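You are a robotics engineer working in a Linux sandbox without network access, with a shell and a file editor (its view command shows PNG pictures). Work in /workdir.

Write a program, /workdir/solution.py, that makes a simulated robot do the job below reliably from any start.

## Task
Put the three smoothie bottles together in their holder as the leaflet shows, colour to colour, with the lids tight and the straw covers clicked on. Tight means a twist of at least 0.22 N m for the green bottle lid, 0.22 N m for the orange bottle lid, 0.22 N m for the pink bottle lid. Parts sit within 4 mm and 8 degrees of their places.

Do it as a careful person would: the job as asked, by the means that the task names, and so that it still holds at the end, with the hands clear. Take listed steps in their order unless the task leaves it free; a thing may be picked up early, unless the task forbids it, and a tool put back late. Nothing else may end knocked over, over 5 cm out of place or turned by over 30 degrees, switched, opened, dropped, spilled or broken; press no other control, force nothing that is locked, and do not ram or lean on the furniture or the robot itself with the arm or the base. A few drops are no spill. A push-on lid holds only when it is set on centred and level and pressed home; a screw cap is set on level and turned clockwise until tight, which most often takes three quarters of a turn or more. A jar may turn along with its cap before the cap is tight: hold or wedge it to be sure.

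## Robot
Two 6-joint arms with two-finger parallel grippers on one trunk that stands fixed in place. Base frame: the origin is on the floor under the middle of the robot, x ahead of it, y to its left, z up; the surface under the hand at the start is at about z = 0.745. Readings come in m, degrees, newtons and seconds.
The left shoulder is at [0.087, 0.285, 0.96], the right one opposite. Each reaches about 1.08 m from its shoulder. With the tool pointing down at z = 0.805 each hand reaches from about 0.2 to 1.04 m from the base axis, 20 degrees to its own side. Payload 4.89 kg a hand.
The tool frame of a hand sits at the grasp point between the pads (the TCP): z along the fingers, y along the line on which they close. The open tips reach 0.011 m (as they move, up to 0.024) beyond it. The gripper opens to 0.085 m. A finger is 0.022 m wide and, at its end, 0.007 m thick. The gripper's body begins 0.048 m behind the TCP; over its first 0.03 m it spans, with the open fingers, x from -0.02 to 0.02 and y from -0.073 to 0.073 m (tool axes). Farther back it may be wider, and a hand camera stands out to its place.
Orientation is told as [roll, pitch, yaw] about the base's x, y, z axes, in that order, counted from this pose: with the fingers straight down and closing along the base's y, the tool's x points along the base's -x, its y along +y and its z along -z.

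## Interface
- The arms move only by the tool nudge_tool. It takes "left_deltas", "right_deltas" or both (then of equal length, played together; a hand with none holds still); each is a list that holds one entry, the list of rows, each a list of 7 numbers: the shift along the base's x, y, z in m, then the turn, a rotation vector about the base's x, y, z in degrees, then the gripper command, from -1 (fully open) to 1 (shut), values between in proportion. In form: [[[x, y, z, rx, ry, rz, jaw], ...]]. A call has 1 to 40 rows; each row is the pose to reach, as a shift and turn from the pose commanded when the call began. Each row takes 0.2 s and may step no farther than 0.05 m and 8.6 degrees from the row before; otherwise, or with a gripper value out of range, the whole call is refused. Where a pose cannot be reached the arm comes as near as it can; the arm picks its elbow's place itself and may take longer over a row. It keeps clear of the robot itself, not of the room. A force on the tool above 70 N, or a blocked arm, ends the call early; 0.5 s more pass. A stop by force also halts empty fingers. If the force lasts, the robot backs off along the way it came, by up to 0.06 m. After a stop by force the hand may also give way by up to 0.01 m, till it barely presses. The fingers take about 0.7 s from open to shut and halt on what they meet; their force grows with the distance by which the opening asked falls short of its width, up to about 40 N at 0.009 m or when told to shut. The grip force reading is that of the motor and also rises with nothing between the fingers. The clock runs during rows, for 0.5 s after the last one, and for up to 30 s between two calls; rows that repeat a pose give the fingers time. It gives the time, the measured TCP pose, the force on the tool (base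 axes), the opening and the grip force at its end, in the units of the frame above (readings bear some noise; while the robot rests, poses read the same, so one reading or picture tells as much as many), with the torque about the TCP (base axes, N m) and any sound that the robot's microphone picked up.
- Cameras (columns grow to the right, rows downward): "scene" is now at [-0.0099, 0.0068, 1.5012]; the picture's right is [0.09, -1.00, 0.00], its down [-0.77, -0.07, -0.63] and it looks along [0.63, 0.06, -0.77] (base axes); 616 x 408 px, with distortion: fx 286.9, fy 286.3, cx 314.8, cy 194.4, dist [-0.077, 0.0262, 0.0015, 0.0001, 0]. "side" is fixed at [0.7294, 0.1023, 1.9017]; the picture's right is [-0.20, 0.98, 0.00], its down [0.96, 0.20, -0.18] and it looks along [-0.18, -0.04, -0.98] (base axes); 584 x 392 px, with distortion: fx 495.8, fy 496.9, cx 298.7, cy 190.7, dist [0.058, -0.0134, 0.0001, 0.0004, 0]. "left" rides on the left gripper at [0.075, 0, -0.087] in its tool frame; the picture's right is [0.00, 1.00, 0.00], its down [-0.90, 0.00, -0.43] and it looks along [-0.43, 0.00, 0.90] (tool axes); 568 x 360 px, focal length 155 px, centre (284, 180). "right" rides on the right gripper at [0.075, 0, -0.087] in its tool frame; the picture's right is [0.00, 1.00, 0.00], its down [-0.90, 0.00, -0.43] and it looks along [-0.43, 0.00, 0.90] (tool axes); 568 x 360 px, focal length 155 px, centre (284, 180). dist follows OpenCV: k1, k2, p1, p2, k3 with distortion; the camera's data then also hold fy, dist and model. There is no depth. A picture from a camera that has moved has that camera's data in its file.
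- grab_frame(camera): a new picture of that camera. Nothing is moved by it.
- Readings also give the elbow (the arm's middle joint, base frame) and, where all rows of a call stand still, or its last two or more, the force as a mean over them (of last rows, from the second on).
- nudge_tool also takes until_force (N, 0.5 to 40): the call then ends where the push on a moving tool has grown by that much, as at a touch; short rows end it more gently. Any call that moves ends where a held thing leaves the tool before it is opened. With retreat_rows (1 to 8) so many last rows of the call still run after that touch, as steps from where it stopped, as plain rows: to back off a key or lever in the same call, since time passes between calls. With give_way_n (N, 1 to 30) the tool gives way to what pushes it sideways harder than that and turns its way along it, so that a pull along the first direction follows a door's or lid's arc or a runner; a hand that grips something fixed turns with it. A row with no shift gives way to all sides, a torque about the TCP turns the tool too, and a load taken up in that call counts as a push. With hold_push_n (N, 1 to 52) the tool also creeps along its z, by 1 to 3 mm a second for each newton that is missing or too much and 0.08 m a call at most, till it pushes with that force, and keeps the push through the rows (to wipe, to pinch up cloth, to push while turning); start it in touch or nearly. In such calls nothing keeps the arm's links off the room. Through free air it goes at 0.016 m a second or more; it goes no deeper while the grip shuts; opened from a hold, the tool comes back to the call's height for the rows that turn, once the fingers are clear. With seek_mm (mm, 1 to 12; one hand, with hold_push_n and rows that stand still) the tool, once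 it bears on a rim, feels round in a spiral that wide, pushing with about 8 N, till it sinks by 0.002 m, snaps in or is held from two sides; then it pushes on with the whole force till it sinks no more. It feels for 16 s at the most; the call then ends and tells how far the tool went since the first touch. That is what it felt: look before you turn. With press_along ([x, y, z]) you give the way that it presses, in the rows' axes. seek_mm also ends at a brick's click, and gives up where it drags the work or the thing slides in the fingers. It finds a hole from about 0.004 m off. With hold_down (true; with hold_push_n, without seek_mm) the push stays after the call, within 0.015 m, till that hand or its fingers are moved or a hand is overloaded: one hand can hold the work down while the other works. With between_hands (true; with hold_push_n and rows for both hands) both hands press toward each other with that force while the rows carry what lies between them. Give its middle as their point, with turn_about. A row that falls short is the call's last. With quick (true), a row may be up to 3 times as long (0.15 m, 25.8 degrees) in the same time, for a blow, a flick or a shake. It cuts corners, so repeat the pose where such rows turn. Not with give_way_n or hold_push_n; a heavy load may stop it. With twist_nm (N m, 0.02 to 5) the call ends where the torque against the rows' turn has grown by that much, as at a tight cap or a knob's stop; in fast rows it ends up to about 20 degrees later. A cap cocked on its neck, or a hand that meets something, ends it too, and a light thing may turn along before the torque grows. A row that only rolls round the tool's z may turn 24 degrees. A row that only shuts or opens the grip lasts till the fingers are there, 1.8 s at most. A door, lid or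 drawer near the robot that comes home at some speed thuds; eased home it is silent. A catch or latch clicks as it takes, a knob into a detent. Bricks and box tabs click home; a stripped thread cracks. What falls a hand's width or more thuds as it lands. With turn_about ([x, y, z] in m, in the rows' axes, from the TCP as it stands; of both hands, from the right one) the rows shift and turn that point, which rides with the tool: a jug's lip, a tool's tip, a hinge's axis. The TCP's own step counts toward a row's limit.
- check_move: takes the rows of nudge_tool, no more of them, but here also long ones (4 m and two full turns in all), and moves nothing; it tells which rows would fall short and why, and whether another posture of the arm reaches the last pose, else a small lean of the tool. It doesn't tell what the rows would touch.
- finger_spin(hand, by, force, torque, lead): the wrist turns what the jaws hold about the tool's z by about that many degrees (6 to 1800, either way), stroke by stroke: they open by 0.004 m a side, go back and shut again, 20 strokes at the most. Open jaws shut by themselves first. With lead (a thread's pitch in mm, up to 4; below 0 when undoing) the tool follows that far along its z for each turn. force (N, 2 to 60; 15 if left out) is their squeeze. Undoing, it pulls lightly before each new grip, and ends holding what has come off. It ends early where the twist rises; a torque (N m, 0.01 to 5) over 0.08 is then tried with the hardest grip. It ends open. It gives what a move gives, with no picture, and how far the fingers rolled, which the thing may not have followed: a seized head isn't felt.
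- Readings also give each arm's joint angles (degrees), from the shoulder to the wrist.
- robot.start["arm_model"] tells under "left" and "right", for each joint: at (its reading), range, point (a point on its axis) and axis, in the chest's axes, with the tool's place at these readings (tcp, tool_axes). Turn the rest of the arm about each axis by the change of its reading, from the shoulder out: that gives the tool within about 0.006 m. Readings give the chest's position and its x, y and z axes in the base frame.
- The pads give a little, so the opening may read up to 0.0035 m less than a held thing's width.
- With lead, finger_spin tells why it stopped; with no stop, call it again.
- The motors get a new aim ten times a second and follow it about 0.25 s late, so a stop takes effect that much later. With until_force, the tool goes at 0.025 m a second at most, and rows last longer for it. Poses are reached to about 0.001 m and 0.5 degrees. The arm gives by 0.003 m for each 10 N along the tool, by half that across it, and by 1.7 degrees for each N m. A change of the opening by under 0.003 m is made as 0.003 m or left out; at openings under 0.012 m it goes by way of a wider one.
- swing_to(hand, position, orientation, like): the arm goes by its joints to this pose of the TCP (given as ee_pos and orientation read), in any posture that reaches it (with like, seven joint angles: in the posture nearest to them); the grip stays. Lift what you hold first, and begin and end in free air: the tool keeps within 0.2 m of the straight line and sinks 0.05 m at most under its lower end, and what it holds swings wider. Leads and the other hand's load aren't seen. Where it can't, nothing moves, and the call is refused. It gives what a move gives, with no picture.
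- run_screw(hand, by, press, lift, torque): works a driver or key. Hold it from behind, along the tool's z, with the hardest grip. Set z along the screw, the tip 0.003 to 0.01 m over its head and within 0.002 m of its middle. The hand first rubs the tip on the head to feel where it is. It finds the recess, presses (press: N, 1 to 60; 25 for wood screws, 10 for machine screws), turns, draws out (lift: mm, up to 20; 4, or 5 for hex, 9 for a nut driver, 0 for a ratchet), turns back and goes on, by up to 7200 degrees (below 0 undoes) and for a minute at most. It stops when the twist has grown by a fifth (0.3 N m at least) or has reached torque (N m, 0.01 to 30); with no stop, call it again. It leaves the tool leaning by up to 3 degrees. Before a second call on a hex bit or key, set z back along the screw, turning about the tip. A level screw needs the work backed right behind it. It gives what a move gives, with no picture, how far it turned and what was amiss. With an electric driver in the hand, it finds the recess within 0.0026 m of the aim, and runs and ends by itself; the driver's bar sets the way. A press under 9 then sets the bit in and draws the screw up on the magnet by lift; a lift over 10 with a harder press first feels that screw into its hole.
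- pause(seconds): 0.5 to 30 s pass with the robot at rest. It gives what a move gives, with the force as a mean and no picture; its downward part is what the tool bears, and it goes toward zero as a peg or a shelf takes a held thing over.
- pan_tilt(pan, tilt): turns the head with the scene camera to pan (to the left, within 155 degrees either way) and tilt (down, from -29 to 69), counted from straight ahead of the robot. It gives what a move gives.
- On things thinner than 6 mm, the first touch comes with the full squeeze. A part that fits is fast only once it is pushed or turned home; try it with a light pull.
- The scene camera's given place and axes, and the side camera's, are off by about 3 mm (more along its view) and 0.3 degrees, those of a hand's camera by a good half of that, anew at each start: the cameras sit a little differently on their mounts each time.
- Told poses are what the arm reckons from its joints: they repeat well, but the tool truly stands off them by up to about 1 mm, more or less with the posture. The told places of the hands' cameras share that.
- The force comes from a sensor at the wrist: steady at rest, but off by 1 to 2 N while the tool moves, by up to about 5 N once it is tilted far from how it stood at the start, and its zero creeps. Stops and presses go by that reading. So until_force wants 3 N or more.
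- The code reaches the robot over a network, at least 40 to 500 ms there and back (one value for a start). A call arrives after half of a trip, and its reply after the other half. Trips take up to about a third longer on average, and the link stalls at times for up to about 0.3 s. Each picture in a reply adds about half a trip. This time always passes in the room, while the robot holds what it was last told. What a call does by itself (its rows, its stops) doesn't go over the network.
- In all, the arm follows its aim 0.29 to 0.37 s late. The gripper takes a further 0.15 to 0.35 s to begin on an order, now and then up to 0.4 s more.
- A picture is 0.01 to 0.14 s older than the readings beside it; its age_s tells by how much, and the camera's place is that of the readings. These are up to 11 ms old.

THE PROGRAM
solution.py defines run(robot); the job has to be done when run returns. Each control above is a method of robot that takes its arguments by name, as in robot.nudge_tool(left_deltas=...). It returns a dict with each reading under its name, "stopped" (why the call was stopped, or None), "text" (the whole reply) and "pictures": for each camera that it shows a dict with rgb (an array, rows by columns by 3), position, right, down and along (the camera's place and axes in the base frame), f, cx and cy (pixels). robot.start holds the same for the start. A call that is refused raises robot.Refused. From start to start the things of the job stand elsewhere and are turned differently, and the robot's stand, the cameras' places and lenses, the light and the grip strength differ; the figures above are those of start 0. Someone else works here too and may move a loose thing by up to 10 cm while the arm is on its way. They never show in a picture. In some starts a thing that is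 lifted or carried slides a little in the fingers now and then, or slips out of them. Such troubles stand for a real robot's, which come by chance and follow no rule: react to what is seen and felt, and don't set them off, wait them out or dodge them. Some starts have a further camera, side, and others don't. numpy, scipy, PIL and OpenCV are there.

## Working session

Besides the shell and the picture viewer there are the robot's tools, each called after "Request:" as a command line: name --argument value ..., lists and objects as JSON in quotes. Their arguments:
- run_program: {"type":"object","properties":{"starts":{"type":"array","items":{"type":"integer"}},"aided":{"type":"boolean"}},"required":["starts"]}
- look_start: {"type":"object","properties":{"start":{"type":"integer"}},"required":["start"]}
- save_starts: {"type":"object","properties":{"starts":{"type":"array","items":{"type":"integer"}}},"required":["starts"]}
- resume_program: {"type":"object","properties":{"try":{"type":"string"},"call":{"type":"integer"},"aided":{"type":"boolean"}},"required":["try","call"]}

Start 0 reads:
t: 0.0
left_ee_pos: [0.6744, 0.4045, 1.0735]
left_orientation: [0.0, 0.0, 0.1]
left_ft_force: [0.0, 0.0, 0.0]
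left_ft_torque: [0.0, 0.0, 0.0]
left_opening: 0.0853
left_grasp_force: 0.0
left_joint angles: [-11.1, 15.2, 0.0, 82.8, 98.1, 90.0, -11.0]
left_elbow: [0.1708, 0.435, 1.3699]
right_ee_pos: [0.5524, -0.0889, 1.1015]
right_orientation: [0.1, -0.1, 0.1]
right_ft_force: [0.0, 0.0, 0.0]
right_ft_torque: [0.0, 0.0, 0.0]
right_opening: 0.0853
right_grasp_force: 0.0
right_joint angles: [20.8, 11.8, 0.0, 83.0, 94.9, 89.9, 20.7]
right_elbow: [0.1391, -0.383, 1.3761]
chest position: [0.0001, -0.0001, 0.96]
chest axes: [[1.0, 0.0004, 0.0], [-0.0004, 1.0, 0.0], [0.0, 0.0, 1.0]]
head pan, tilt: [5.1, 50.7]
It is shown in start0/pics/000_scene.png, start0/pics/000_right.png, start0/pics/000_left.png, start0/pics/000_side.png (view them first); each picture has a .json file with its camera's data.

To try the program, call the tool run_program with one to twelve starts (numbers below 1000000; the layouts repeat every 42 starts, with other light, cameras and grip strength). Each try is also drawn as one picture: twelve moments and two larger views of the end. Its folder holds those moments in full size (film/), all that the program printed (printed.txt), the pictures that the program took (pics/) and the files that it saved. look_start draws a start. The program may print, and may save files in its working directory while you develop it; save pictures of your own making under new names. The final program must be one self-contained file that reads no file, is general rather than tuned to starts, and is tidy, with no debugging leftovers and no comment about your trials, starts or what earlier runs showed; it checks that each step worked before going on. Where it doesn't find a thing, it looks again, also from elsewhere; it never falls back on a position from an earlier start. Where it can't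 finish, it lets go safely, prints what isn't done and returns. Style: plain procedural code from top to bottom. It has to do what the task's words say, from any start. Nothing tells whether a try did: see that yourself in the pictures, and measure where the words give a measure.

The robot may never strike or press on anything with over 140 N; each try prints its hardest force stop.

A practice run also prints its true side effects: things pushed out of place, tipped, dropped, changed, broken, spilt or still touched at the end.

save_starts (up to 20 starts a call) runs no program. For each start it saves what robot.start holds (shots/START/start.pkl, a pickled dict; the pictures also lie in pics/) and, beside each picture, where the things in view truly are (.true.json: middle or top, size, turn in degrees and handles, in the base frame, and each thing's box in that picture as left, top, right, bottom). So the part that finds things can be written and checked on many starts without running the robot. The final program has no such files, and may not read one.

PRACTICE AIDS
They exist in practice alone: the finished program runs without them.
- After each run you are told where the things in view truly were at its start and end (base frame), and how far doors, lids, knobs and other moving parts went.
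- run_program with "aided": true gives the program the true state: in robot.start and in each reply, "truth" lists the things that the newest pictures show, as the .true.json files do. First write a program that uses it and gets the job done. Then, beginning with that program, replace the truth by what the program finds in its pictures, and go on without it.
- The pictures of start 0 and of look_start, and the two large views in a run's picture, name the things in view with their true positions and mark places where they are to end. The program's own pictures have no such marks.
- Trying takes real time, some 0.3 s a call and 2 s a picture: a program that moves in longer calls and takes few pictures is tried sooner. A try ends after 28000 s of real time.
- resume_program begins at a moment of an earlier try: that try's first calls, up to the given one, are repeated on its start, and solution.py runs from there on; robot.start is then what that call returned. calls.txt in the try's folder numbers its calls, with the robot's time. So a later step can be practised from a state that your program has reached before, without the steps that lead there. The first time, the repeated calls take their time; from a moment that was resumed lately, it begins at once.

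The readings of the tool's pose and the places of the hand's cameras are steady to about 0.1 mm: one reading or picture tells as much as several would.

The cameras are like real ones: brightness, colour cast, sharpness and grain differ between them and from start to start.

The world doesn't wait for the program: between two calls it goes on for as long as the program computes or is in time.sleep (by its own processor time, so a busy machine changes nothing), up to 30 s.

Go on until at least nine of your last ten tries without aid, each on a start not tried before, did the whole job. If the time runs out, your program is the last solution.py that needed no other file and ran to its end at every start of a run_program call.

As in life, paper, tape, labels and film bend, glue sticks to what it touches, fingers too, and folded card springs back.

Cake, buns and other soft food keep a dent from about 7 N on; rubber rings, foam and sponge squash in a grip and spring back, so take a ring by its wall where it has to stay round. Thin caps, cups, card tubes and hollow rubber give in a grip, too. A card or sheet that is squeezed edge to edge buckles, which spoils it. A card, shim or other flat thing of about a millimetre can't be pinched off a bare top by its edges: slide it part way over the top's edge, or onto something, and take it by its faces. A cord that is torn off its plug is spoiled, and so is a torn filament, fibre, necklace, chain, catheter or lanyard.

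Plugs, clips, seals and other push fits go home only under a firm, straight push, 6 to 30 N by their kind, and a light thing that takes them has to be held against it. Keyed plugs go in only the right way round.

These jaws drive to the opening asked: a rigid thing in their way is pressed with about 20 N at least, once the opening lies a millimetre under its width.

```bash
cd /workdir; ls -laR . | head -60; for f in start0/pics/*.json; do echo $f; cat $f; echo; done; nproc; free -g; python3 --version
```

```text
.:
total 16
drwxr-xr-x  4 agent agent 4096 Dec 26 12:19 .
drwxr-xr-x 22 root  root  4096 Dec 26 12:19 ..
drwxr-xr-x  2 agent agent 4096 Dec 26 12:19 pics
drwxr-xr-x  3 agent agent 4096 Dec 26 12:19 start0

./pics:
total 8
drwxr-xr-x 2 agent agent 4096 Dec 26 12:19 .
drwxr-xr-x 4 agent agent 4096 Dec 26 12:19 ..

./start0:
total 12
drwxr-xr-x 3 agent agent 4096 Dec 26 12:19 .
drwxr-xr-x 4 agent agent 4096 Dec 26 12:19 ..
drwxr-xr-x 2 agent agent 4096 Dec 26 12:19 pics

./start0/pics:
total 1316
drwxr-xr-x 2 agent agent   4096 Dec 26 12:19 .
drwxr-xr-x 3 agent agent   4096 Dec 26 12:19 ..
-rw-r--r-- 1 agent agent    195 Jan  1  1970 000_left.json
-rw-r--r-- 1 agent agent 296147 Jan  1  1970 000_left.png
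-rw-r--r-- 1 agent agent    190 Jan  1  1970 000_right.json
-rw-r--r-- 1 agent agent 276194 Jan  1  1970 000_right.png
-rw-r--r-- 1 agent agent    274 Jan  1  1970 000_scene.json
-rw-r--r-- 1 agent agent 403818 Jan  1  1970 000_scene.png
-rw-r--r-- 1 agent agent    274 Jan  1  1970 000_side.json
-rw-r--r-- 1 agent agent 339932 Jan  1  1970 000_side.png
start0/pics/000_left.json
{"position": [0.5989, 0.4049, 1.1614], "right": [-0.0024, 1.0, 0.0001], "down": [0.9022, 0.0021, 0.4314], "along": [0.4314, 0.0011, -0.9022], "f": 155.1, "cx": 284.0, "cy": 180.0, "age_s": 0.097}
start0/pics/000_right.json
{"position": [0.4777, -0.09, 1.1898], "right": [-0.0019, 1.0, 0.0016], "down": [0.902, 0.001, 0.4318], "along": [0.4318, 0.0023, -0.902], "f": 155.1, "cx": 284.0, "cy": 180.0, "age_s": 0.09}
start0/pics/000_scene.json
{"position": [-0.0099, 0.0068, 1.5012], "right": [0.089, -0.996, 0.0], "down": [-0.7708, -0.0689, -0.6334], "along": [0.6309, 0.0564, -0.7738], "f": 286.9, "cx": 314.8, "cy": 194.4, "fy": 286.3, "dist": [-0.077, 0.0262, 0.0015, 0.0001, 0], "model": "radial", "age_s": 0.095}
start0/pics/000_side.json
{"position": [0.7294, 0.1023, 1.9017], "right": [-0.2049, 0.9788, 0.0], "down": [0.9625, 0.2015, -0.1814], "along": [-0.1776, -0.0372, -0.9834], "f": 495.8, "cx": 298.7, "cy": 190.7, "fy": 496.9, "dist": [0.058, -0.0134, 0.0001, 0.0004, 0], "model": "radial", "age_s": 0.08}
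2
               total        used        free      shared  buff/cache   available
Mem:               3           0           3           0           0           3
Swap:              0           0           0
Python 3.13.15
```

View /workdir/start0/pics/000_scene.png

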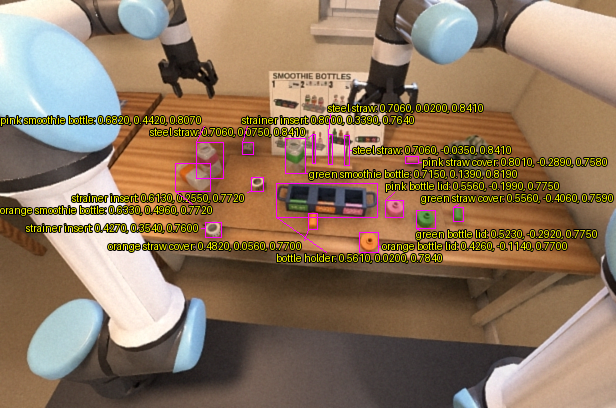

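View /workdir/start0/pics/000_right.png

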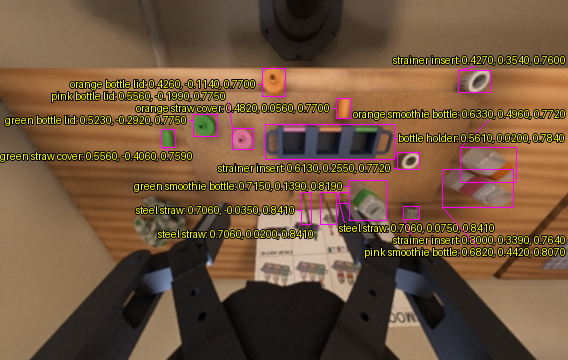

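View /workdir/start0/pics/000_left.png

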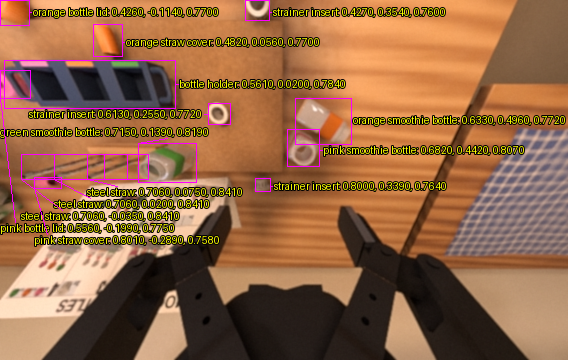

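View /workdir/start0/pics/000_side.png

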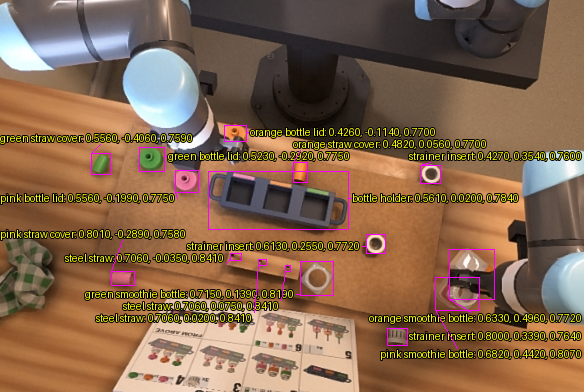

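Request:
save_starts --starts '[0,1,2,3,4,5,6,7,8,9,10,11,12,13,14,15,16,17,18,19]'

```text
shots/0: start.pkl, pics/000_scene.true.json, pics/000_right.true.json, pics/000_left.true.json, pics/000_side.true.json
shots/1: start.pkl, pics/000_scene.true.json, pics/000_right.true.json, pics/000_left.true.json, pics/000_side.true.json
shots/2: start.pkl, pics/000_scene.true.json, pics/000_right.true.json, pics/000_left.true.json, pics/000_side.true.json
shots/3: start.pkl, pics/000_scene.true.json, pics/000_right.true.json, pics/000_left.true.json, pics/000_side.true.json
shots/4: start.pkl, pics/000_scene.true.json, pics/000_right.true.json, pics/000_left.true.json, pics/000_side.true.json
shots/5: start.pkl, pics/000_scene.true.json, pics/000_right.true.json, pics/000_left.true.json, pics/000_side.true.json
shots/6: start.pkl, pics/000_scene.true.json, pics/000_right.true.json, pics/000_left.true.json, pics/000_side.true.json
shots/7: start.pkl, pics/000_scene.true.json, pics/000_right.true.json, pics/000_left.true.json, pics/000_side.true.json
shots/8: start.pkl, pics/000_scene.true.json, pics/000_right.true.json, pics/000_left.true.json, pics/000_side.true.json
shots/9: start.pkl, pics/000_scene.true.json, pics/000_right.true.json, pics/000_left.true.json, pics/000_side.true.json
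shots/10: start.pkl, pics/000_scene.true.json, pics/000_right.true.json, pics/000_left.true.json, pics/000_side.true.json
shots/11: start.pkl, pics/000_scene.true.json, pics/000_right.true.json, pics/000_left.true.json, pics/000_side.true.json
shots/12: start.pkl, pics/000_scene.true.json, pics/000_right.true.json, pics/000_left.true.json, pics/000_side.true.json
shots/13: start.pkl, pics/000_scene.true.json, pics/000_right.true.json, pics/000_left.true.json, pics/000_side.true.json
shots/14: start.pkl, pics/000_scene.true.json, pics/000_right.true.json, pics/000_left.true.json, pics/000_side.true.json
shots/15: start.pkl, pics/000_scene.true.json, pics/000_right.true.json, pics/000_left.true.json, pics/000_side.true.json
shots/16: start.pkl, pics/000_scene.true.json, pics/000_right.true.json, pics/000_left.true.json, pics/000_side.true.json
shots/17: start.pkl, pics/000_scene.true.json, pics/000_right.true.json, pics/000_left.true.json, pics/000_side.true.json
shots/18: start.pkl, pics/000_scene.true.json, pics/000_right.true.json, pics/000_left.true.json, pics/000_side.true.json
shots/19: start.pkl, pics/000_scene.true.json, pics/000_right.true.json, pics/000_left.true.json, pics/000_side.true.json
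```

Request:
save_starts --starts '[20,21,22,23,24,25,26,27,28,29,30,31,32,33,34,35,36,37,38,39]'

```text
shots/20: start.pkl, pics/000_scene.true.json, pics/000_right.true.json, pics/000_left.true.json, pics/000_side.true.json
shots/21: start.pkl, pics/000_scene.true.json, pics/000_right.true.json, pics/000_left.true.json, pics/000_side.true.json
shots/22: start.pkl, pics/000_scene.true.json, pics/000_right.true.json, pics/000_left.true.json, pics/000_side.true.json
shots/23: start.pkl, pics/000_scene.true.json, pics/000_right.true.json, pics/000_left.true.json, pics/000_side.true.json
shots/24: start.pkl, pics/000_scene.true.json, pics/000_right.true.json, pics/000_left.true.json, pics/000_side.true.json
shots/25: start.pkl, pics/000_scene.true.json, pics/000_right.true.json, pics/000_left.true.json, pics/000_side.true.json
shots/26: start.pkl, pics/000_scene.true.json, pics/000_right.true.json, pics/000_left.true.json, pics/000_side.true.json
shots/27: start.pkl, pics/000_scene.true.json, pics/000_right.true.json, pics/000_left.true.json, pics/000_side.true.json
shots/28: start.pkl, pics/000_scene.true.json, pics/000_right.true.json, pics/000_left.true.json, pics/000_side.true.json
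shots/29: start.pkl, pics/000_scene.true.json, pics/000_right.true.json, pics/000_left.true.json, pics/000_side.true.json
shots/30: start.pkl, pics/000_scene.true.json, pics/000_right.true.json, pics/000_left.true.json, pics/000_side.true.json
shots/31: start.pkl, pics/000_scene.true.json, pics/000_right.true.json, pics/000_left.true.json, pics/000_side.true.json
shots/32: start.pkl, pics/000_scene.true.json, pics/000_right.true.json, pics/000_left.true.json, pics/000_side.true.json
shots/33: start.pkl, pics/000_scene.true.json, pics/000_right.true.json, pics/000_left.true.json, pics/000_side.true.json
shots/34: start.pkl, pics/000_scene.true.json, pics/000_right.true.json, pics/000_left.true.json, pics/000_side.true.json
shots/35: start.pkl, pics/000_scene.true.json, pics/000_right.true.json, pics/000_left.true.json, pics/000_side.true.json
shots/36: start.pkl, pics/000_scene.true.json, pics/000_right.true.json, pics/000_left.true.json, pics/000_side.true.json
shots/37: start.pkl, pics/000_scene.true.json, pics/000_right.true.json, pics/000_left.true.json, pics/000_side.true.json
shots/38: start.pkl, pics/000_scene.true.json, pics/000_right.true.json, pics/000_left.true.json, pics/000_side.true.json
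shots/39: start.pkl, pics/000_scene.true.json, pics/000_right.true.json, pics/000_left.true.json, pics/000_side.true.json
```

```bash
cd /workdir; ls -R shots/0; cat shots/0/pics/000_scene.true.json; python3 -c "
import pickle
s=pickle.load(open('shots/0/start.pkl','rb'))
for k,v in s.items():
    if k=='pictures':
        for c,p in v.items(): print(c,{a:(b if a!='rgb' else b.shape) for a,b in p.items()})
    else: print(k,repr(v))
"; pip list 2>/dev/null
```

```text
shots/0:
pics
start.pkl

shots/0/pics:
000_left.json
000_left.png
000_left.true.json
000_right.json
000_right.png
000_right.true.json
000_scene.json
000_scene.png
000_scene.true.json
000_side.json
000_side.png
000_side.true.json
{"time_s": 0.0, "things": [{"name": "green smoothie bottle", "centre": [0.715, 0.139, 0.819], "size": [0.054, 0.054, 0.124], "yaw": -27.0, "tilt": 0, "foot_top_z": [0.757, 0.881], "box": [285, 138, 305, 173]}, {"name": "strainer insert", "centre": [0.613, 0.255, 0.772], "size": [0.042, 0.042, 0.03], "yaw": -133.0, "tilt": 0, "foot_top_z": [0.757, 0.787], "box": [251, 177, 263, 191]}, {"name": "steel straw", "centre": [0.706, 0.075, 0.841], "size": [0.008, 0.008, 0.168], "yaw": -90.0, "tilt": 0, "foot_top_z": [0.757, 0.925], "box": [312, 134, 315, 163]}, {"name": "orange smoothie bottle", "centre": [0.633, 0.496, 0.772], "size": [0.054, 0.054, 0.124], "yaw": -31.0, "tilt": 90, "foot_top_z": [0.745, 0.799], "box": [175, 163, 210, 191]}, {"name": "strainer insert", "centre": [0.8, 0.339, 0.764], "size": [0.042, 0.042, 0.03], "yaw": -120.0, "tilt": 79, "foot_top_z": [0.736, 0.792], "box": [242, 142, 253, 154]}, {"name": "steel straw", "centre": [0.706, 0.02, 0.841], "size": [0.008, 0.008, 0.168], "yaw": -90.0, "tilt": 0, "foot_top_z": [0.757, 0.925], "box": [328, 134, 332, 164]}, {"name":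 "pink smoothie bottle", "centre": [0.682, 0.442, 0.807], "size": [0.054, 0.054, 0.124], "yaw": -116.0, "tilt": 0, "foot_top_z": [0.745, 0.869], "box": [196, 142, 223, 178]}, {"name": "strainer insert", "centre": [0.427, 0.354, 0.76], "size": [0.042, 0.042, 0.03], "yaw": 51.0, "tilt": 0, "foot_top_z": [0.745, 0.775], "box": [205, 222, 221, 237]}, {"name": "steel straw", "centre": [0.706, -0.035, 0.841], "size": [0.008, 0.008, 0.168], "yaw": -90.0, "tilt": 0, "foot_top_z": [0.757, 0.925], "box": [344, 135, 349, 165]}, {"name": "green bottle lid", "centre": [0.523, -0.292, 0.775], "size": [0.052, 0.052, 0.036], "yaw": 10.0, "tilt": 0, "foot_top_z": [0.757, 0.793], "box": [416, 210, 435, 228]}, {"name": "green straw cover", "centre": [0.556, -0.406, 0.759], "size": [0.027, 0.027, 0.044], "yaw": -100.0, "tilt": 90, "foot_top_z": [0.74, 0.777], "box": [453, 207, 463, 221]}, {"name": "orange bottle lid", "centre": [0.426, -0.114, 0.77], "size": [0.052, 0.052, 0.036], "yaw": 31.0, "tilt": 17, "foot_top_z": [0.742, 0.797], "box": [359, 232, 378, 252]}, {"name": "orange straw cover", "centre": [0.482, 0.056, 0.77], "size": [0.027, 0.027, 0.044], "yaw": 151.0, "tilt": 90, "foot_top_z": [0.757, 0.784], "box": [308, 213, 317, 229]}, {"name": "pink bottle lid", "centre": [0.556, -0.199, 0.775], "size": [0.052, 0.052, 0.036], "yaw": -35.0, "tilt": 0, "foot_top_z": [0.757, 0.793], "box": [385, 200, 403, 217]}, {"name": "pink straw cover", "centre": [0.801, -0.289, 0.758], "size": [0.027, 0.027, 0.044], "yaw": -84.0, "tilt": 90, "foot_top_z": [0.745, 0.772], "box": [405, 156, 418, 163]}, {"name": "bottle holder", "centre": [0.561, 0.02, 0.784], "size": [0.32, 0.08, 0.054], "yaw": -90.0, "tilt": 0, "foot_top_z": [0.757, 0.81], "box": [276, 183, 377, 217]}]}stopped None
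text 't: 0.0\nleft_ee_pos: [0.6744, 0.4045, 1.0735]\nleft_orientation: [0.0, 0.0, 0.1]\nleft_ft_force: [0.0, 0.0, 0.0]\nleft_ft_torque: [0.0, 0.0, 0.0]\nleft_opening: 0.0853\nleft_grasp_force: 0.0\nleft_joint angles: [-11.1, 15.2, 0.0, 82.8, 98.1, 90.0, -11.0]\nleft_elbow: [0.1708, 0.435, 1.3699]\nright_ee_pos: [0.5524, -0.0889, 1.1015]\nright_orientation: [0.1, -0.1, 0.1]\nright_ft_force: [0.0, 0.0, 0.0]\nright_ft_torque: [0.0, 0.0, 0.0]\nright_opening: 0.0853\nright_grasp_force: 0.0\nright_joint angles: [20.8, 11.8, 0.0, 83.0, 94.9, 89.9, 20.7]\nright_elbow: [0.1391, -0.383, 1.3761]\nchest position: [0.0001, -0.0001, 0.96]\nchest axes: [[1.0, 0.0004, 0.0], [-0.0004, 1.0, 0.0], [0.0, 0.0, 1.0]]\nhead pan, tilt: [5.1, 50.7]'
t 0.0
left_ee_pos [0.6744, 0.4045, 1.0735]
left_orientation [0.0, 0.0, 0.1]
left_ft_force [0.0, 0.0, 0.0]
left_ft_torque [0.0, 0.0, 0.0]
left_opening 0.0853
left_grasp_force 0.0
left_joint angles [-11.1, 15.2, 0.0, 82.8, 98.1, 90.0, -11.0]
left_elbow [0.1708, 0.435, 1.3699]
right_ee_pos [0.5524, -0.0889, 1.1015]
right_orientation [0.1, -0.1, 0.1]
right_ft_force [0.0, 0.0, 0.0]
right_ft_torque [0.0, 0.0, 0.0]
right_opening 0.0853
right_grasp_force 0.0
right_joint angles [20.8, 11.8, 0.0, 83.0, 94.9, 89.9, 20.7]
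right_elbow [0.1391, -0.383, 1.3761]
chest position [0.0001, -0.0001, 0.96]
chest axes [[1.0, 0.0004, 0.0], [-0.0004, 1.0, 0.0], [0.0, 0.0, 1.0]]
head pan, tilt [5.1, 50.7]
scene {'position': array([-0.0099,  0.0068,  1.5012]), 'right': array([ 0.089, -0.996,  0.   ]), 'down': array([-0.7708, -0.0689, -0.6334]), 'along': array([ 0.6309,  0.0564, -0.7738]), 'f': 286.9, 'cx': 314.8, 'cy': 194.4, 'fy': 286.3, 'dist': array([-0.077 ,  0.0262,  0.0015,  0.0001,  0.    ]), 'model': 'radial', 'age_s': 0.095, 'rgb': (408, 616, 3)}
right {'position': array([ 0.4777, -0.09  ,  1.1898]), 'right': array([-0.0019,  1.    ,  0.0016]), 'down': array([0.902 , 0.001 , 0.4318]), 'along': array([ 0.4318,  0.0023, -0.902 ]), 'f': 155.1, 'cx': 284.0, 'cy': 180.0, 'age_s': 0.09, 'rgb': (360, 568, 3)}
left {'position': array([0.5989, 0.4049, 1.1614]), 'right': array([-2.4e-03,  1.0e+00,  1.0e-04]), 'down': array([0.9022, 0.0021, 0.4314]), 'along': array([ 0.4314,  0.0011, -0.9022]), 'f': 155.1, 'cx': 284.0, 'cy': 180.0, 'age_s': 0.097, 'rgb': (360, 568, 3)}
side {'position': array([0.7294, 0.1023, 1.9017]), 'right': array([-0.2049,  0.9788,  0.    ]), 'down': array([ 0.9625,  0.2015, -0.1814]), 'along': array([-0.1776, -0.0372, -0.9834]), 'f': 495.8, 'cx': 298.7, 'cy': 190.7, 'fy': 496.9, 'dist': array([ 0.058 , -0.0134,  0.0001,  0.0004,  0.    ]), 'model': 'radial', 'age_s': 0.08, 'rgb': (392, 584, 3)}
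arm_model {'left': {'at': [-11.12, 15.22, 0.0, 82.8, 98.05, 90.02, -11.04], 'range': [[-170.0, 170.0], [-95.0, 112.0], [0.0, 0.0], [2.0, 164.0], [-66.0, 273.0], [-170.0, 170.0], [-175.0, 175.0]], 'point': [[0.06, 0.42, 0.0], [0.0866, 0.2846, 0.0], [0.0866, 0.2846, 0.0], [0.1708, 0.4347, 0.4101], [0.5517, 0.5095, 0.3554], [0.5762, 0.3849, 0.3554], [0.6744, 0.4042, 0.2554]], 'axis': [[0.0, 0.0, -1.0], [-0.1929, 0.9812, 0.0], [0.0, 0.0, 0.0], [-0.1929, 0.9812, 0.0], [0.1929, -0.9812, 0.0], [0.9812, 0.1929, 0.0005], [-0.0004, -0.0005, 1.0]], 'slides': [False, False, False, False, False, False, False], 'tcp': [0.6744, 0.4043, 0.1134], 'tool_axes': [[-1.0, -0.0015, -0.0004], [-0.0015, 1.0, 0.0005], [0.0004, 0.0005, -1.0]]}, 'right': {'at': [20.81, 11.81, 0.0, 82.96, 94.87, 89.92, 20.73], 'range': [[-170.0, 170.0], [-95.0, 112.0], [0.0, 0.0], [2.0, 164.0], [-66.0, 273.0], [-170.0, 170.0], [-175.0, 175.0]], 'point': [[0.06, -0.42, 0.0], [0.011, -0.291, 0.0], [0.011, -0.291, 0.0], [0.1388, -0.3826, 0.416], [0.5039, -0.2437, 0.3834], [0.4588, -0.125, 0.3834], [0.5524, -0.0893, 0.2836]], 'axis': [[0.0, 0.0, 1.0], [-0.3554, 0.9347, 0.0], [0.0, 0.0, 0.0], [-0.3554, 0.9347, 0.0], [0.3554, -0.9347, 0.0], [-0.9347, -0.3554, -0.0018], [0.0012, 0.0019, -1.0]], 'slides': [False, False, False, False, False, False, False], 'tcp': [0.5526, -0.089, 0.1415], 'tool_axes': [[-1.0, -0.0015, -0.0012], [-0.0015, 1.0, 0.0019], [0.0012, 0.0019, -1.0]]}}
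```

```bash
cd /workdir; python3 -c "
import numpy, scipy, cv2, PIL; print(numpy.__version__, scipy.__version__, cv2.__version__, PIL.__version__)"; which gcc g++ cc clang; python3 -c "import torch" ; python3 -c "import numba"; python3 -c "import sklearn";python3 -c "import matplotlib"; mkdir -p v; python3 -c "
import cv2
im=cv2.imread('shots/0/pics/000_scene.png')
cv2.imwrite('v/a.png',cv2.resize(im[60:280,150:500],None,fx=4,fy=4,interpolation=cv2.INTER_CUBIC))
im=cv2.imread('shots/0/pics/000_side.png')
cv2.imwrite('v/b.png',cv2.resize(im[100:392,60:520],None,fx=3,fy=3,interpolation=cv2.INTER_CUBIC))
"
```

```text
2.3.5 1.16.1 4.12.0 12.3.0which: no gcc in (/usr/local/sbin:/usr/local/bin:/usr/sbin:/usr/bin:/sbin:/bin)
which: no g++ in (/usr/local/sbin:/usr/local/bin:/usr/sbin:/usr/bin:/sbin:/bin)
which: no cc in (/usr/local/sbin:/usr/local/bin:/usr/sbin:/usr/bin:/sbin:/bin)
which: no clang in (/usr/local/sbin:/usr/local/bin:/usr/sbin:/usr/bin:/sbin:/bin)
Traceback (most recent call last):
  File "<string>", line 1, in <module>
    import torch
ModuleNotFoundError: No module named 'torch'
Traceback (most recent call last):
  File "<string>", line 1, in <module>
    import numba
ModuleNotFoundError: No module named 'numba'
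Traceback (most recent call last):
  File "<string>", line 1, in <module>
    import sklearn
ModuleNotFoundError: No module named 'sklearn'
Traceback (most recent call last):
  File "<string>", line 1, in <module>
    import matplotlib
ModuleNotFoundError: No module named 'matplotlib'
```

View /workdir/v/a.png

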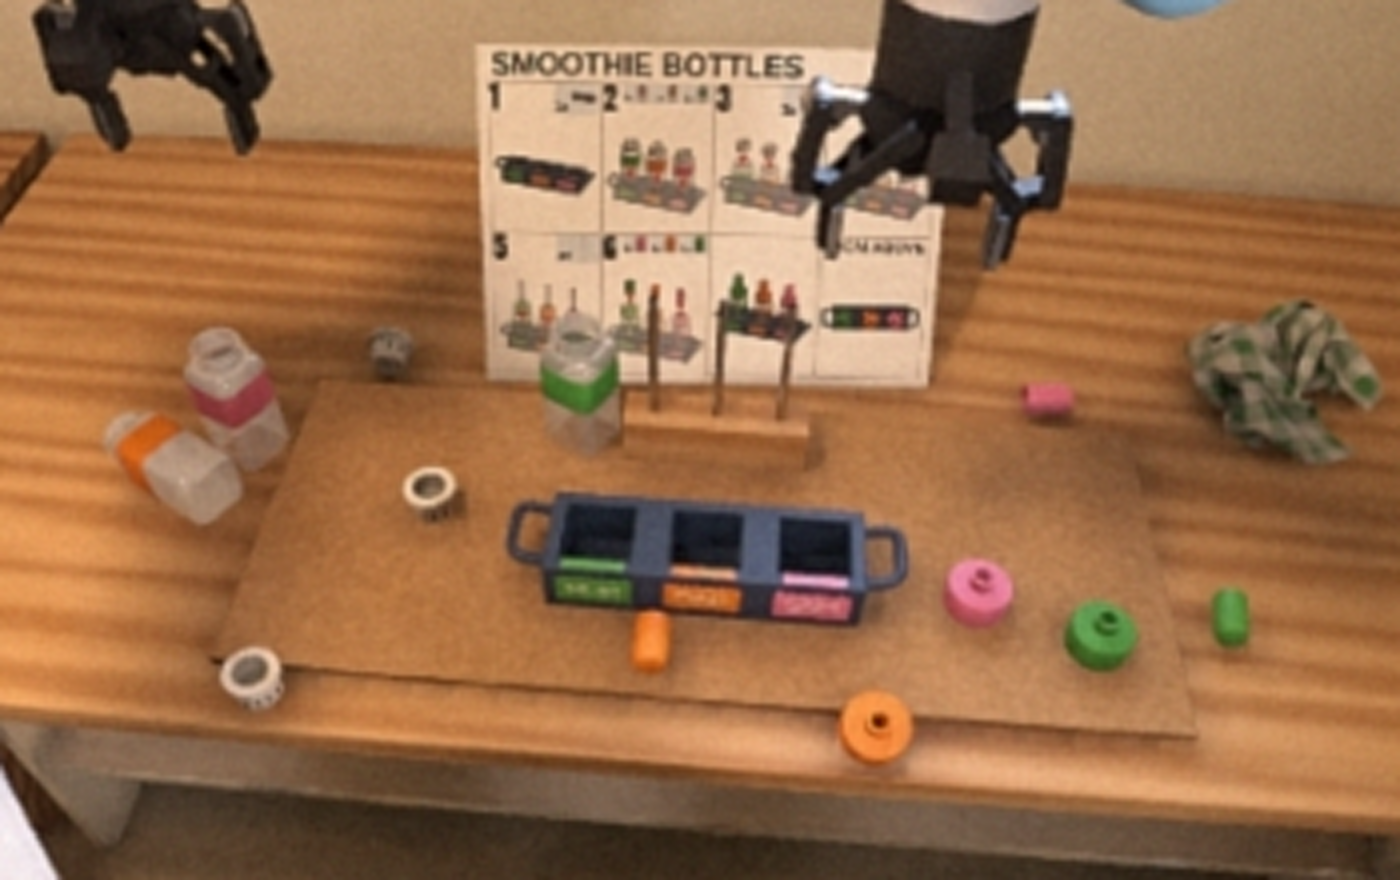

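View /workdir/v/b.png

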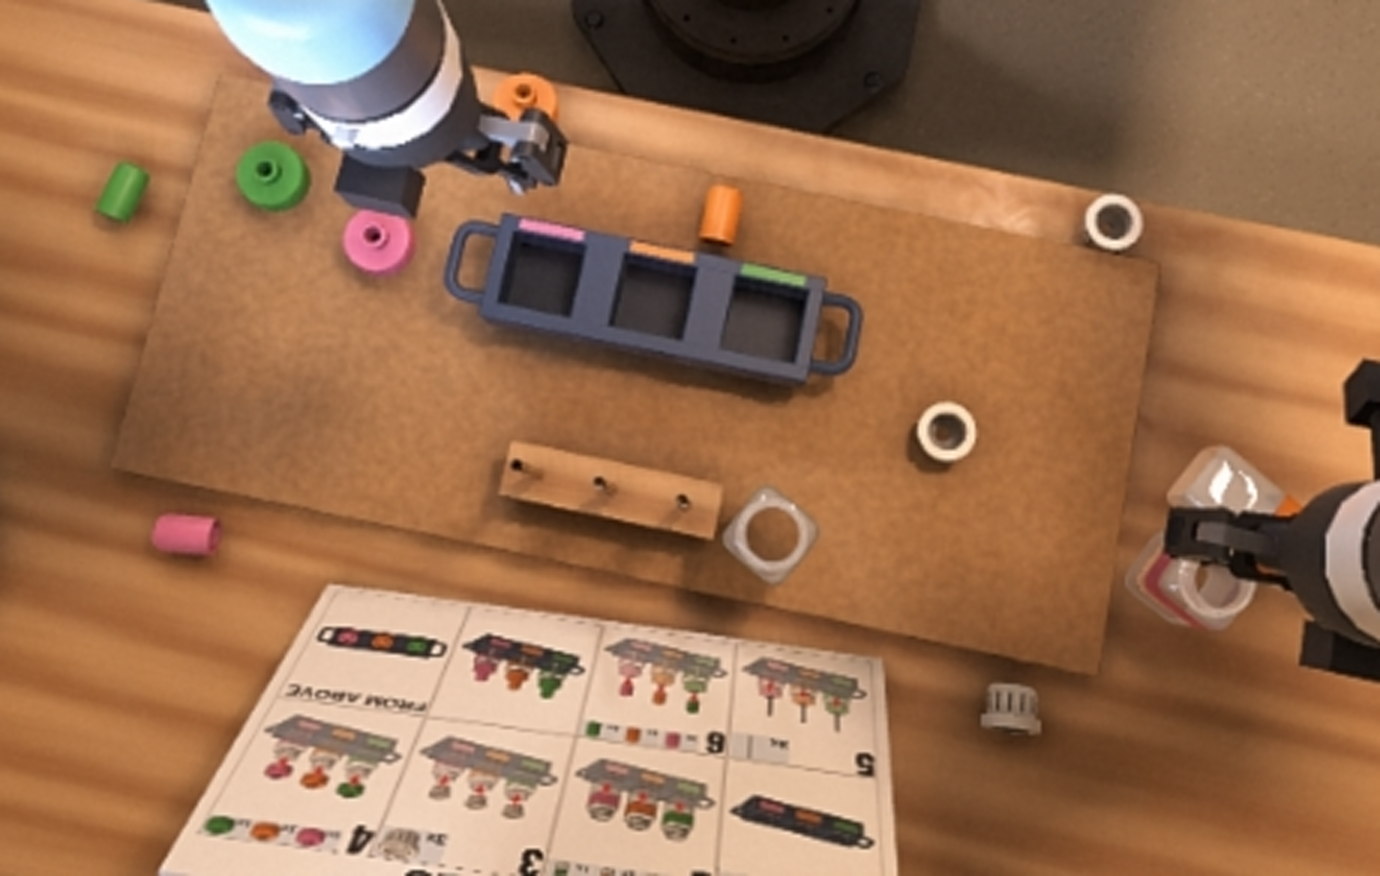

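Request:
save_starts --starts '[40,41,42,43]'

```text
shots/40: start.pkl, pics/000_scene.true.json, pics/000_right.true.json, pics/000_left.true.json, pics/000_side.true.json
shots/41: start.pkl, pics/000_scene.true.json, pics/000_right.true.json, pics/000_left.true.json, pics/000_side.true.json
shots/42: start.pkl, pics/000_scene.true.json, pics/000_right.true.json, pics/000_left.true.json, pics/000_side.true.json
shots/43: start.pkl, pics/000_scene.true.json, pics/000_right.true.json, pics/000_left.true.json, pics/000_side.true.json
```

```bash
cd /workdir; cat > tab.py <<'E'
import json,glob,pickle,sys
def truth(s):
    d={}
    for f in glob.glob(f'shots/{s}/pics/*.true.json'):
        for t in json.load(open(f))['things']:
            d[(t['name'],tuple(t['centre']))]=t
    return list(d.values())
if __name__=='__main__':
  for s in map(int,sys.argv[1:]):
    st=pickle.load(open(f'shots/{s}/start.pkl','rb'))
    print('==',s,list(st['pictures']),st['left_ee_pos'],st['right_ee_pos'],st['head pan, tilt'] if 'head pan, tilt' in st else '',st['chest position'])
    for t in sorted(truth(s),key=lambda t:t['name'].split()[-1]):
        print('  ',t['name'].ljust(24),t['centre'],t['size'],t['yaw'],t['tilt'],t['foot_top_z'],{k:v for k,v in t.items() if k not in('name','centre','size','yaw','tilt','foot_top_z','box')} or '')
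E
python3 tab.py 1 2 3 4 5 6
```

```text
== 1 ['scene', 'right', 'left', 'side'] [0.6017, 0.4409, 1.0405] [0.5601, -0.0227, 1.0527] [12.7, 47.7] [-0.0001, 0.0, 0.9602]
   green smoothie bottle    [0.73, 0.27, 0.819] [0.054, 0.054, 0.124] -110.0 0 [0.757, 0.881] 
   orange smoothie bottle   [0.866, 0.391, 0.772] [0.054, 0.054, 0.124] 77.0 90 [0.745, 0.799] 
   pink smoothie bottle     [0.534, 0.599, 0.772] [0.054, 0.054, 0.124] -175.0 90 [0.745, 0.799] 
   green straw cover        [0.598, -0.182, 0.771] [0.027, 0.027, 0.044] 38.0 90 [0.752, 0.789] 
   orange straw cover       [0.648, 0.254, 0.771] [0.027, 0.027, 0.044] 20.0 90 [0.752, 0.789] 
   pink straw cover         [0.797, -0.223, 0.758] [0.027, 0.027, 0.044] -6.0 90 [0.742, 0.775] 
   bottle holder            [0.561, 0.12, 0.784] [0.32, 0.08, 0.054] -90.0 0 [0.757, 0.81] 
   strainer insert          [0.611, 0.522, 0.765] [0.042, 0.042, 0.03] 16.0 79 [0.733, 0.796] 
   strainer insert          [0.682, 0.4, 0.772] [0.042, 0.042, 0.03] -104.0 0 [0.757, 0.787] 
   strainer insert          [0.603, 0.35, 0.772] [0.042, 0.042, 0.03] -175.0 0 [0.757, 0.787] 
   green bottle lid         [0.599, -0.303, 0.763] [0.052, 0.052, 0.036] 115.0 0 [0.745, 0.781] 
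   orange bottle lid        [0.53, -0.099, 0.775] [0.052, 0.052, 0.036] 55.0 0 [0.757, 0.793] 
   pink bottle lid          [0.611, -0.115, 0.775] [0.052, 0.052, 0.036] -90.0 0 [0.757, 0.793] 
   steel straw              [0.706, 0.175, 0.841] [0.008, 0.008, 0.168] -90.0 0 [0.757, 0.925] 
   steel straw              [0.706, 0.12, 0.841] [0.008, 0.008, 0.168] -90.0 0 [0.757, 0.925] 
   steel straw              [0.706, 0.065, 0.841] [0.008, 0.008, 0.168] -90.0 0 [0.757, 0.925] 
== 2 ['scene', 'right', 'left', 'side'] [0.5251, 0.1963, 1.0561] [0.6372, -0.2346, 1.0871] [-5.7, 50.0] [-0.0, -0.0001, 0.96]
   green smoothie bottle    [0.644, -0.057, 0.819] [0.054, 0.054, 0.124] -7.0 0 [0.757, 0.881] 
   orange smoothie bottle   [0.708, 0.158, 0.819] [0.054, 0.054, 0.124] 79.0 0 [0.757, 0.881] 
   pink smoothie bottle     [0.849, 0.225, 0.772] [0.054, 0.054, 0.124] 81.0 90 [0.745, 0.799] 
   green straw cover        [0.746, -0.423, 0.77] [0.027, 0.027, 0.044] -30.0 90 [0.757, 0.784] 
   orange straw cover       [0.737, 0.019, 0.77] [0.027, 0.027, 0.044] 104.0 90 [0.757, 0.784] 
   pink straw cover         [0.803, -0.346, 0.758] [0.027, 0.027, 0.044] -59.0 90 [0.745, 0.772] 
   bottle holder            [0.561, -0.08, 0.784] [0.32, 0.08, 0.054] -90.0 0 [0.757, 0.81] 
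   strainer insert          [0.451, 0.217, 0.772] [0.042, 0.042, 0.03] 75.0 0 [0.757, 0.787] 
   strainer insert          [0.602, 0.331, 0.764] [0.042, 0.042, 0.03] 141.0 79 [0.736, 0.792] 
   strainer insert          [0.52, 0.248, 0.772] [0.042, 0.042, 0.03] 94.0 0 [0.757, 0.787] 
   green bottle lid         [0.538, -0.324, 0.775] [0.052, 0.052, 0.036] -122.0 0 [0.757, 0.793] 
   orange bottle lid        [0.427, -0.25, 0.77] [0.052, 0.052, 0.036] 67.0 17 [0.742, 0.797] 
   pink bottle lid          [0.649, -0.244, 0.775] [0.052, 0.052, 0.036] 82.0 0 [0.757, 0.793] 
   steel straw              [0.706, -0.025, 0.841] [0.008, 0.008, 0.168] -90.0 0 [0.757, 0.925] 
   steel straw              [0.706, -0.08, 0.841] [0.008, 0.008, 0.168] -90.0 0 [0.757, 0.925] 
   steel straw              [0.706, -0.135, 0.841] [0.008, 0.008, 0.168] -90.0 0 [0.757, 0.925] 
== 3 ['scene', 'right', 'left', 'side'] [0.5152, 0.4267, 1.0462] [0.62, -0.0935, 1.034] [11.8, 56.7] [-0.0, 0.0, 0.96]
   green smoothie bottle    [0.577, 0.227, 0.819] [0.054, 0.054, 0.124] -108.0 0 [0.757, 0.881] 
   orange smoothie bottle   [0.549, 0.378, 0.819] [0.054, 0.054, 0.124] 2.0 0 [0.757, 0.881] 
   pink smoothie bottle     [0.597, 0.571, 0.772] [0.054, 0.054, 0.124] 0.0 90 [0.745, 0.799] 
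   green straw cover        [0.486, -0.301, 0.77] [0.027, 0.027, 0.044] 143.0 90 [0.757, 0.784] 
   orange straw cover       [0.531, -0.052, 0.77] [0.027, 0.027, 0.044] 110.0 90 [0.757, 0.784] 
   pink straw cover         [0.66, -0.173, 0.758] [0.027, 0.027, 0.044] 34.0 90 [0.742, 0.775] 
   strainer insert          [0.401, 0.363, 0.772] [0.042, 0.042, 0.03] 26.0 0 [0.757, 0.787] 
   strainer insert          [0.484, 0.479, 0.765] [0.042, 0.042, 0.03] 112.0 79 [0.738, 0.791] 
   strainer insert          [0.6, 0.305, 0.772] [0.042, 0.042, 0.03] 15.0 0 [0.757, 0.787] 
   bottle leaflet           [0.74, 0.17, 0.878] [0.42, 0.193, 0.265] -89.0 0 [0.745, 1.01] 
   green bottle lid         [0.466, -0.232, 0.775] [0.052, 0.052, 0.036] 176.0 0 [0.757, 0.793] 
   orange bottle lid        [0.283, 0.027, 0.771] [0.052, 0.052, 0.036] 82.0 22 [0.744, 0.799] 
   pink bottle lid          [0.609, -0.266, 0.775] [0.052, 0.052, 0.036] 111.0 0 [0.757, 0.793] 
   steel straw              [0.556, 0.125, 0.841] [0.008, 0.008, 0.168] -90.0 0 [0.757, 0.925] 
   steel straw              [0.556, 0.07, 0.841] [0.008, 0.008, 0.168] -90.0 0 [0.757, 0.925] 
   steel straw              [0.556, 0.015, 0.841] [0.008, 0.008, 0.168] -90.0 0 [0.757, 0.925] 
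== 4 ['scene', 'right', 'left', 'side'] [0.6087, 0.4757, 1.1206] [0.5568, -0.0644, 1.0776] [8.6, 55.2] [0.0, -0.0, 0.96]
   green smoothie bottle    [0.557, 0.209, 0.819] [0.054, 0.054, 0.124] 27.0 0 [0.757, 0.881] 
   orange smoothie bottle   [0.481, 0.367, 0.819] [0.054, 0.054, 0.124] 156.0 0 [0.757, 0.881] 
   pink smoothie bottle     [0.626, 0.381, 0.819] [0.054, 0.054, 0.124] -179.0 0 [0.757, 0.881] 
   green straw cover        [0.583, -0.27, 0.77] [0.027, 0.027, 0.044] 52.0 90 [0.757, 0.784] 
   orange straw cover       [0.561, -0.05, 0.77] [0.027, 0.027, 0.044] -13.0 90 [0.757, 0.784] 
   pink straw cover         [0.648, -0.145, 0.77] [0.027, 0.027, 0.044] -49.0 90 [0.757, 0.784] 
   bottle holder            [0.461, 0.07, 0.784] [0.32, 0.08, 0.054] -90.0 0 [0.757, 0.81] 
   strainer insert          [0.554, 0.49, 0.76] [0.042, 0.042, 0.03] 106.0 0 [0.745, 0.775] 
   strainer insert          [0.429, 0.488, 0.764] [0.042, 0.042, 0.03] 141.0 79 [0.736, 0.792] 
   strainer insert          [0.359, 0.366, 0.772] [0.042, 0.042, 0.03] 116.0 0 [0.757, 0.787] 
   green bottle lid         [0.369, -0.213, 0.775] [0.052, 0.052, 0.036] 167.0 0 [0.757, 0.793] 
   orange bottle lid        [0.325, 0.059, 0.77] [0.052, 0.052, 0.036] -59.0 16 [0.742, 0.797] 
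   pink bottle lid          [0.324, -0.072, 0.769] [0.052, 0.052, 0.036] -137.0 16 [0.742, 0.797] 
   steel straw              [0.606, 0.125, 0.841] [0.008, 0.008, 0.168] -90.0 0 [0.757, 0.925] 
   steel straw              [0.606, 0.07, 0.841] [0.008, 0.008, 0.168] -90.0 0 [0.757, 0.925] 
   steel straw              [0.606, 0.015, 0.841] [0.008, 0.008, 0.168] -90.0 0 [0.757, 0.925] 
== 5 ['scene', 'right', 'left', 'side'] [0.5148, 0.2212, 1.0623] [0.5207, -0.2071, 1.0531] [-3.9, 55.1] [-0.0001, -0.0001, 0.96]
   green smoothie bottle    [0.579, 0.09, 0.819] [0.054, 0.054, 0.124] 107.0 0 [0.757, 0.881] 
   orange smoothie bottle   [0.647, 0.227, 0.819] [0.054, 0.054, 0.124] 98.0 0 [0.757, 0.881] 
   pink smoothie bottle     [0.363, 0.348, 0.819] [0.054, 0.054, 0.124] -63.0 0 [0.757, 0.881] 
   green straw cover        [0.514, -0.329, 0.771] [0.027, 0.027, 0.044] 148.0 90 [0.755, 0.787] 
   orange straw cover       [0.564, -0.176, 0.771] [0.027, 0.027, 0.044] 75.0 90 [0.752, 0.79] 
   pink straw cover         [0.663, -0.232, 0.77] [0.027, 0.027, 0.044] -17.0 89 [0.753, 0.788] 
   bottle holder            [0.461, -0.03, 0.784] [0.32, 0.08, 0.054] -90.0 0 [0.757, 0.81] 
   strainer insert          [0.453, 0.348, 0.772] [0.042, 0.042, 0.03] -145.0 0 [0.757, 0.787] 
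   strainer insert          [0.649, 0.38, 0.765] [0.042, 0.042, 0.03] -177.0 79 [0.734, 0.795] 
   strainer insert          [0.542, 0.201, 0.772] [0.042, 0.042, 0.03] -49.0 0 [0.757, 0.787] 
   green bottle lid         [0.453, -0.403, 0.775] [0.052, 0.052, 0.036] -170.0 0 [0.757, 0.793] 
   orange bottle lid        [0.374, -0.2, 0.775] [0.052, 0.052, 0.036] -15.0 0 [0.757, 0.793] 
   pink bottle lid          [0.511, -0.265, 0.775] [0.052, 0.052, 0.036] -90.0 0 [0.757, 0.793] 
   steel straw              [0.606, 0.025, 0.841] [0.008, 0.008, 0.168] -90.0 0 [0.757, 0.925] 
   steel straw              [0.606, -0.03, 0.841] [0.008, 0.008, 0.168] -90.0 0 [0.757, 0.925] 
   steel straw              [0.606, -0.085, 0.841] [0.008, 0.008, 0.168] -90.0 0 [0.757, 0.925] 
== 6 ['scene', 'right', 'left', 'side'] [0.6366, 0.2407, 1.0284] [0.5279, -0.1879, 1.0684] [-3.6, 50.2] [-0.0, -0.0001, 0.96]
   green smoothie bottle    [0.691, 0.082, 0.819] [0.054, 0.054, 0.124] 6.0 0 [0.757, 0.881] 
   orange smoothie bottle   [0.525, 0.345, 0.819] [0.054, 0.054, 0.124] 169.0 0 [0.757, 0.881] 
   pink smoothie bottle     [0.711, 0.261, 0.819] [0.054, 0.054, 0.124] 99.0 0 [0.757, 0.881] 
   green straw cover        [0.591, -0.322, 0.77] [0.027, 0.027, 0.044] -2.0 90 [0.757, 0.784] 
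   orange straw cover       [0.715, -0.163, 0.77] [0.027, 0.027, 0.044] -14.0 90 [0.757, 0.784] 
   pink straw cover         [0.755, -0.262, 0.77] [0.027, 0.027, 0.044] -103.0 90 [0.757, 0.784] 
   bottle holder            [0.561, -0.03, 0.784] [0.32, 0.08, 0.054] -90.0 0 [0.757, 0.81] 
   strainer insert          [0.427, 0.313, 0.765] [0.042, 0.042, 0.03] -166.0 24 [0.741, 0.789] 
   strainer insert          [0.423, 0.205, 0.76] [0.042, 0.042, 0.03] -163.0 0 [0.745, 0.775] 
   strainer insert          [0.596, 0.338, 0.772] [0.042, 0.042, 0.03] 167.0 0 [0.757, 0.787] 
   green bottle lid         [0.572, -0.452, 0.763] [0.052, 0.052, 0.036] -8.0 0 [0.745, 0.781] 
   orange bottle lid        [0.436, -0.079, 0.772] [0.052, 0.052, 0.036] -131.0 25 [0.74, 0.804] 
   pink bottle lid          [0.779, -0.36, 0.771] [0.052, 0.052, 0.036] 176.0 21 [0.744, 0.798] 
   steel straw              [0.706, 0.025, 0.841] [0.008, 0.008, 0.168] -90.0 0 [0.757, 0.925] 
   steel straw              [0.706, -0.03, 0.841] [0.008, 0.008, 0.168] -90.0 0 [0.757, 0.925] 
   steel straw              [0.706, -0.085, 0.841] [0.008, 0.008, 0.168] -90.0 0 [0.757, 0.925] 
```

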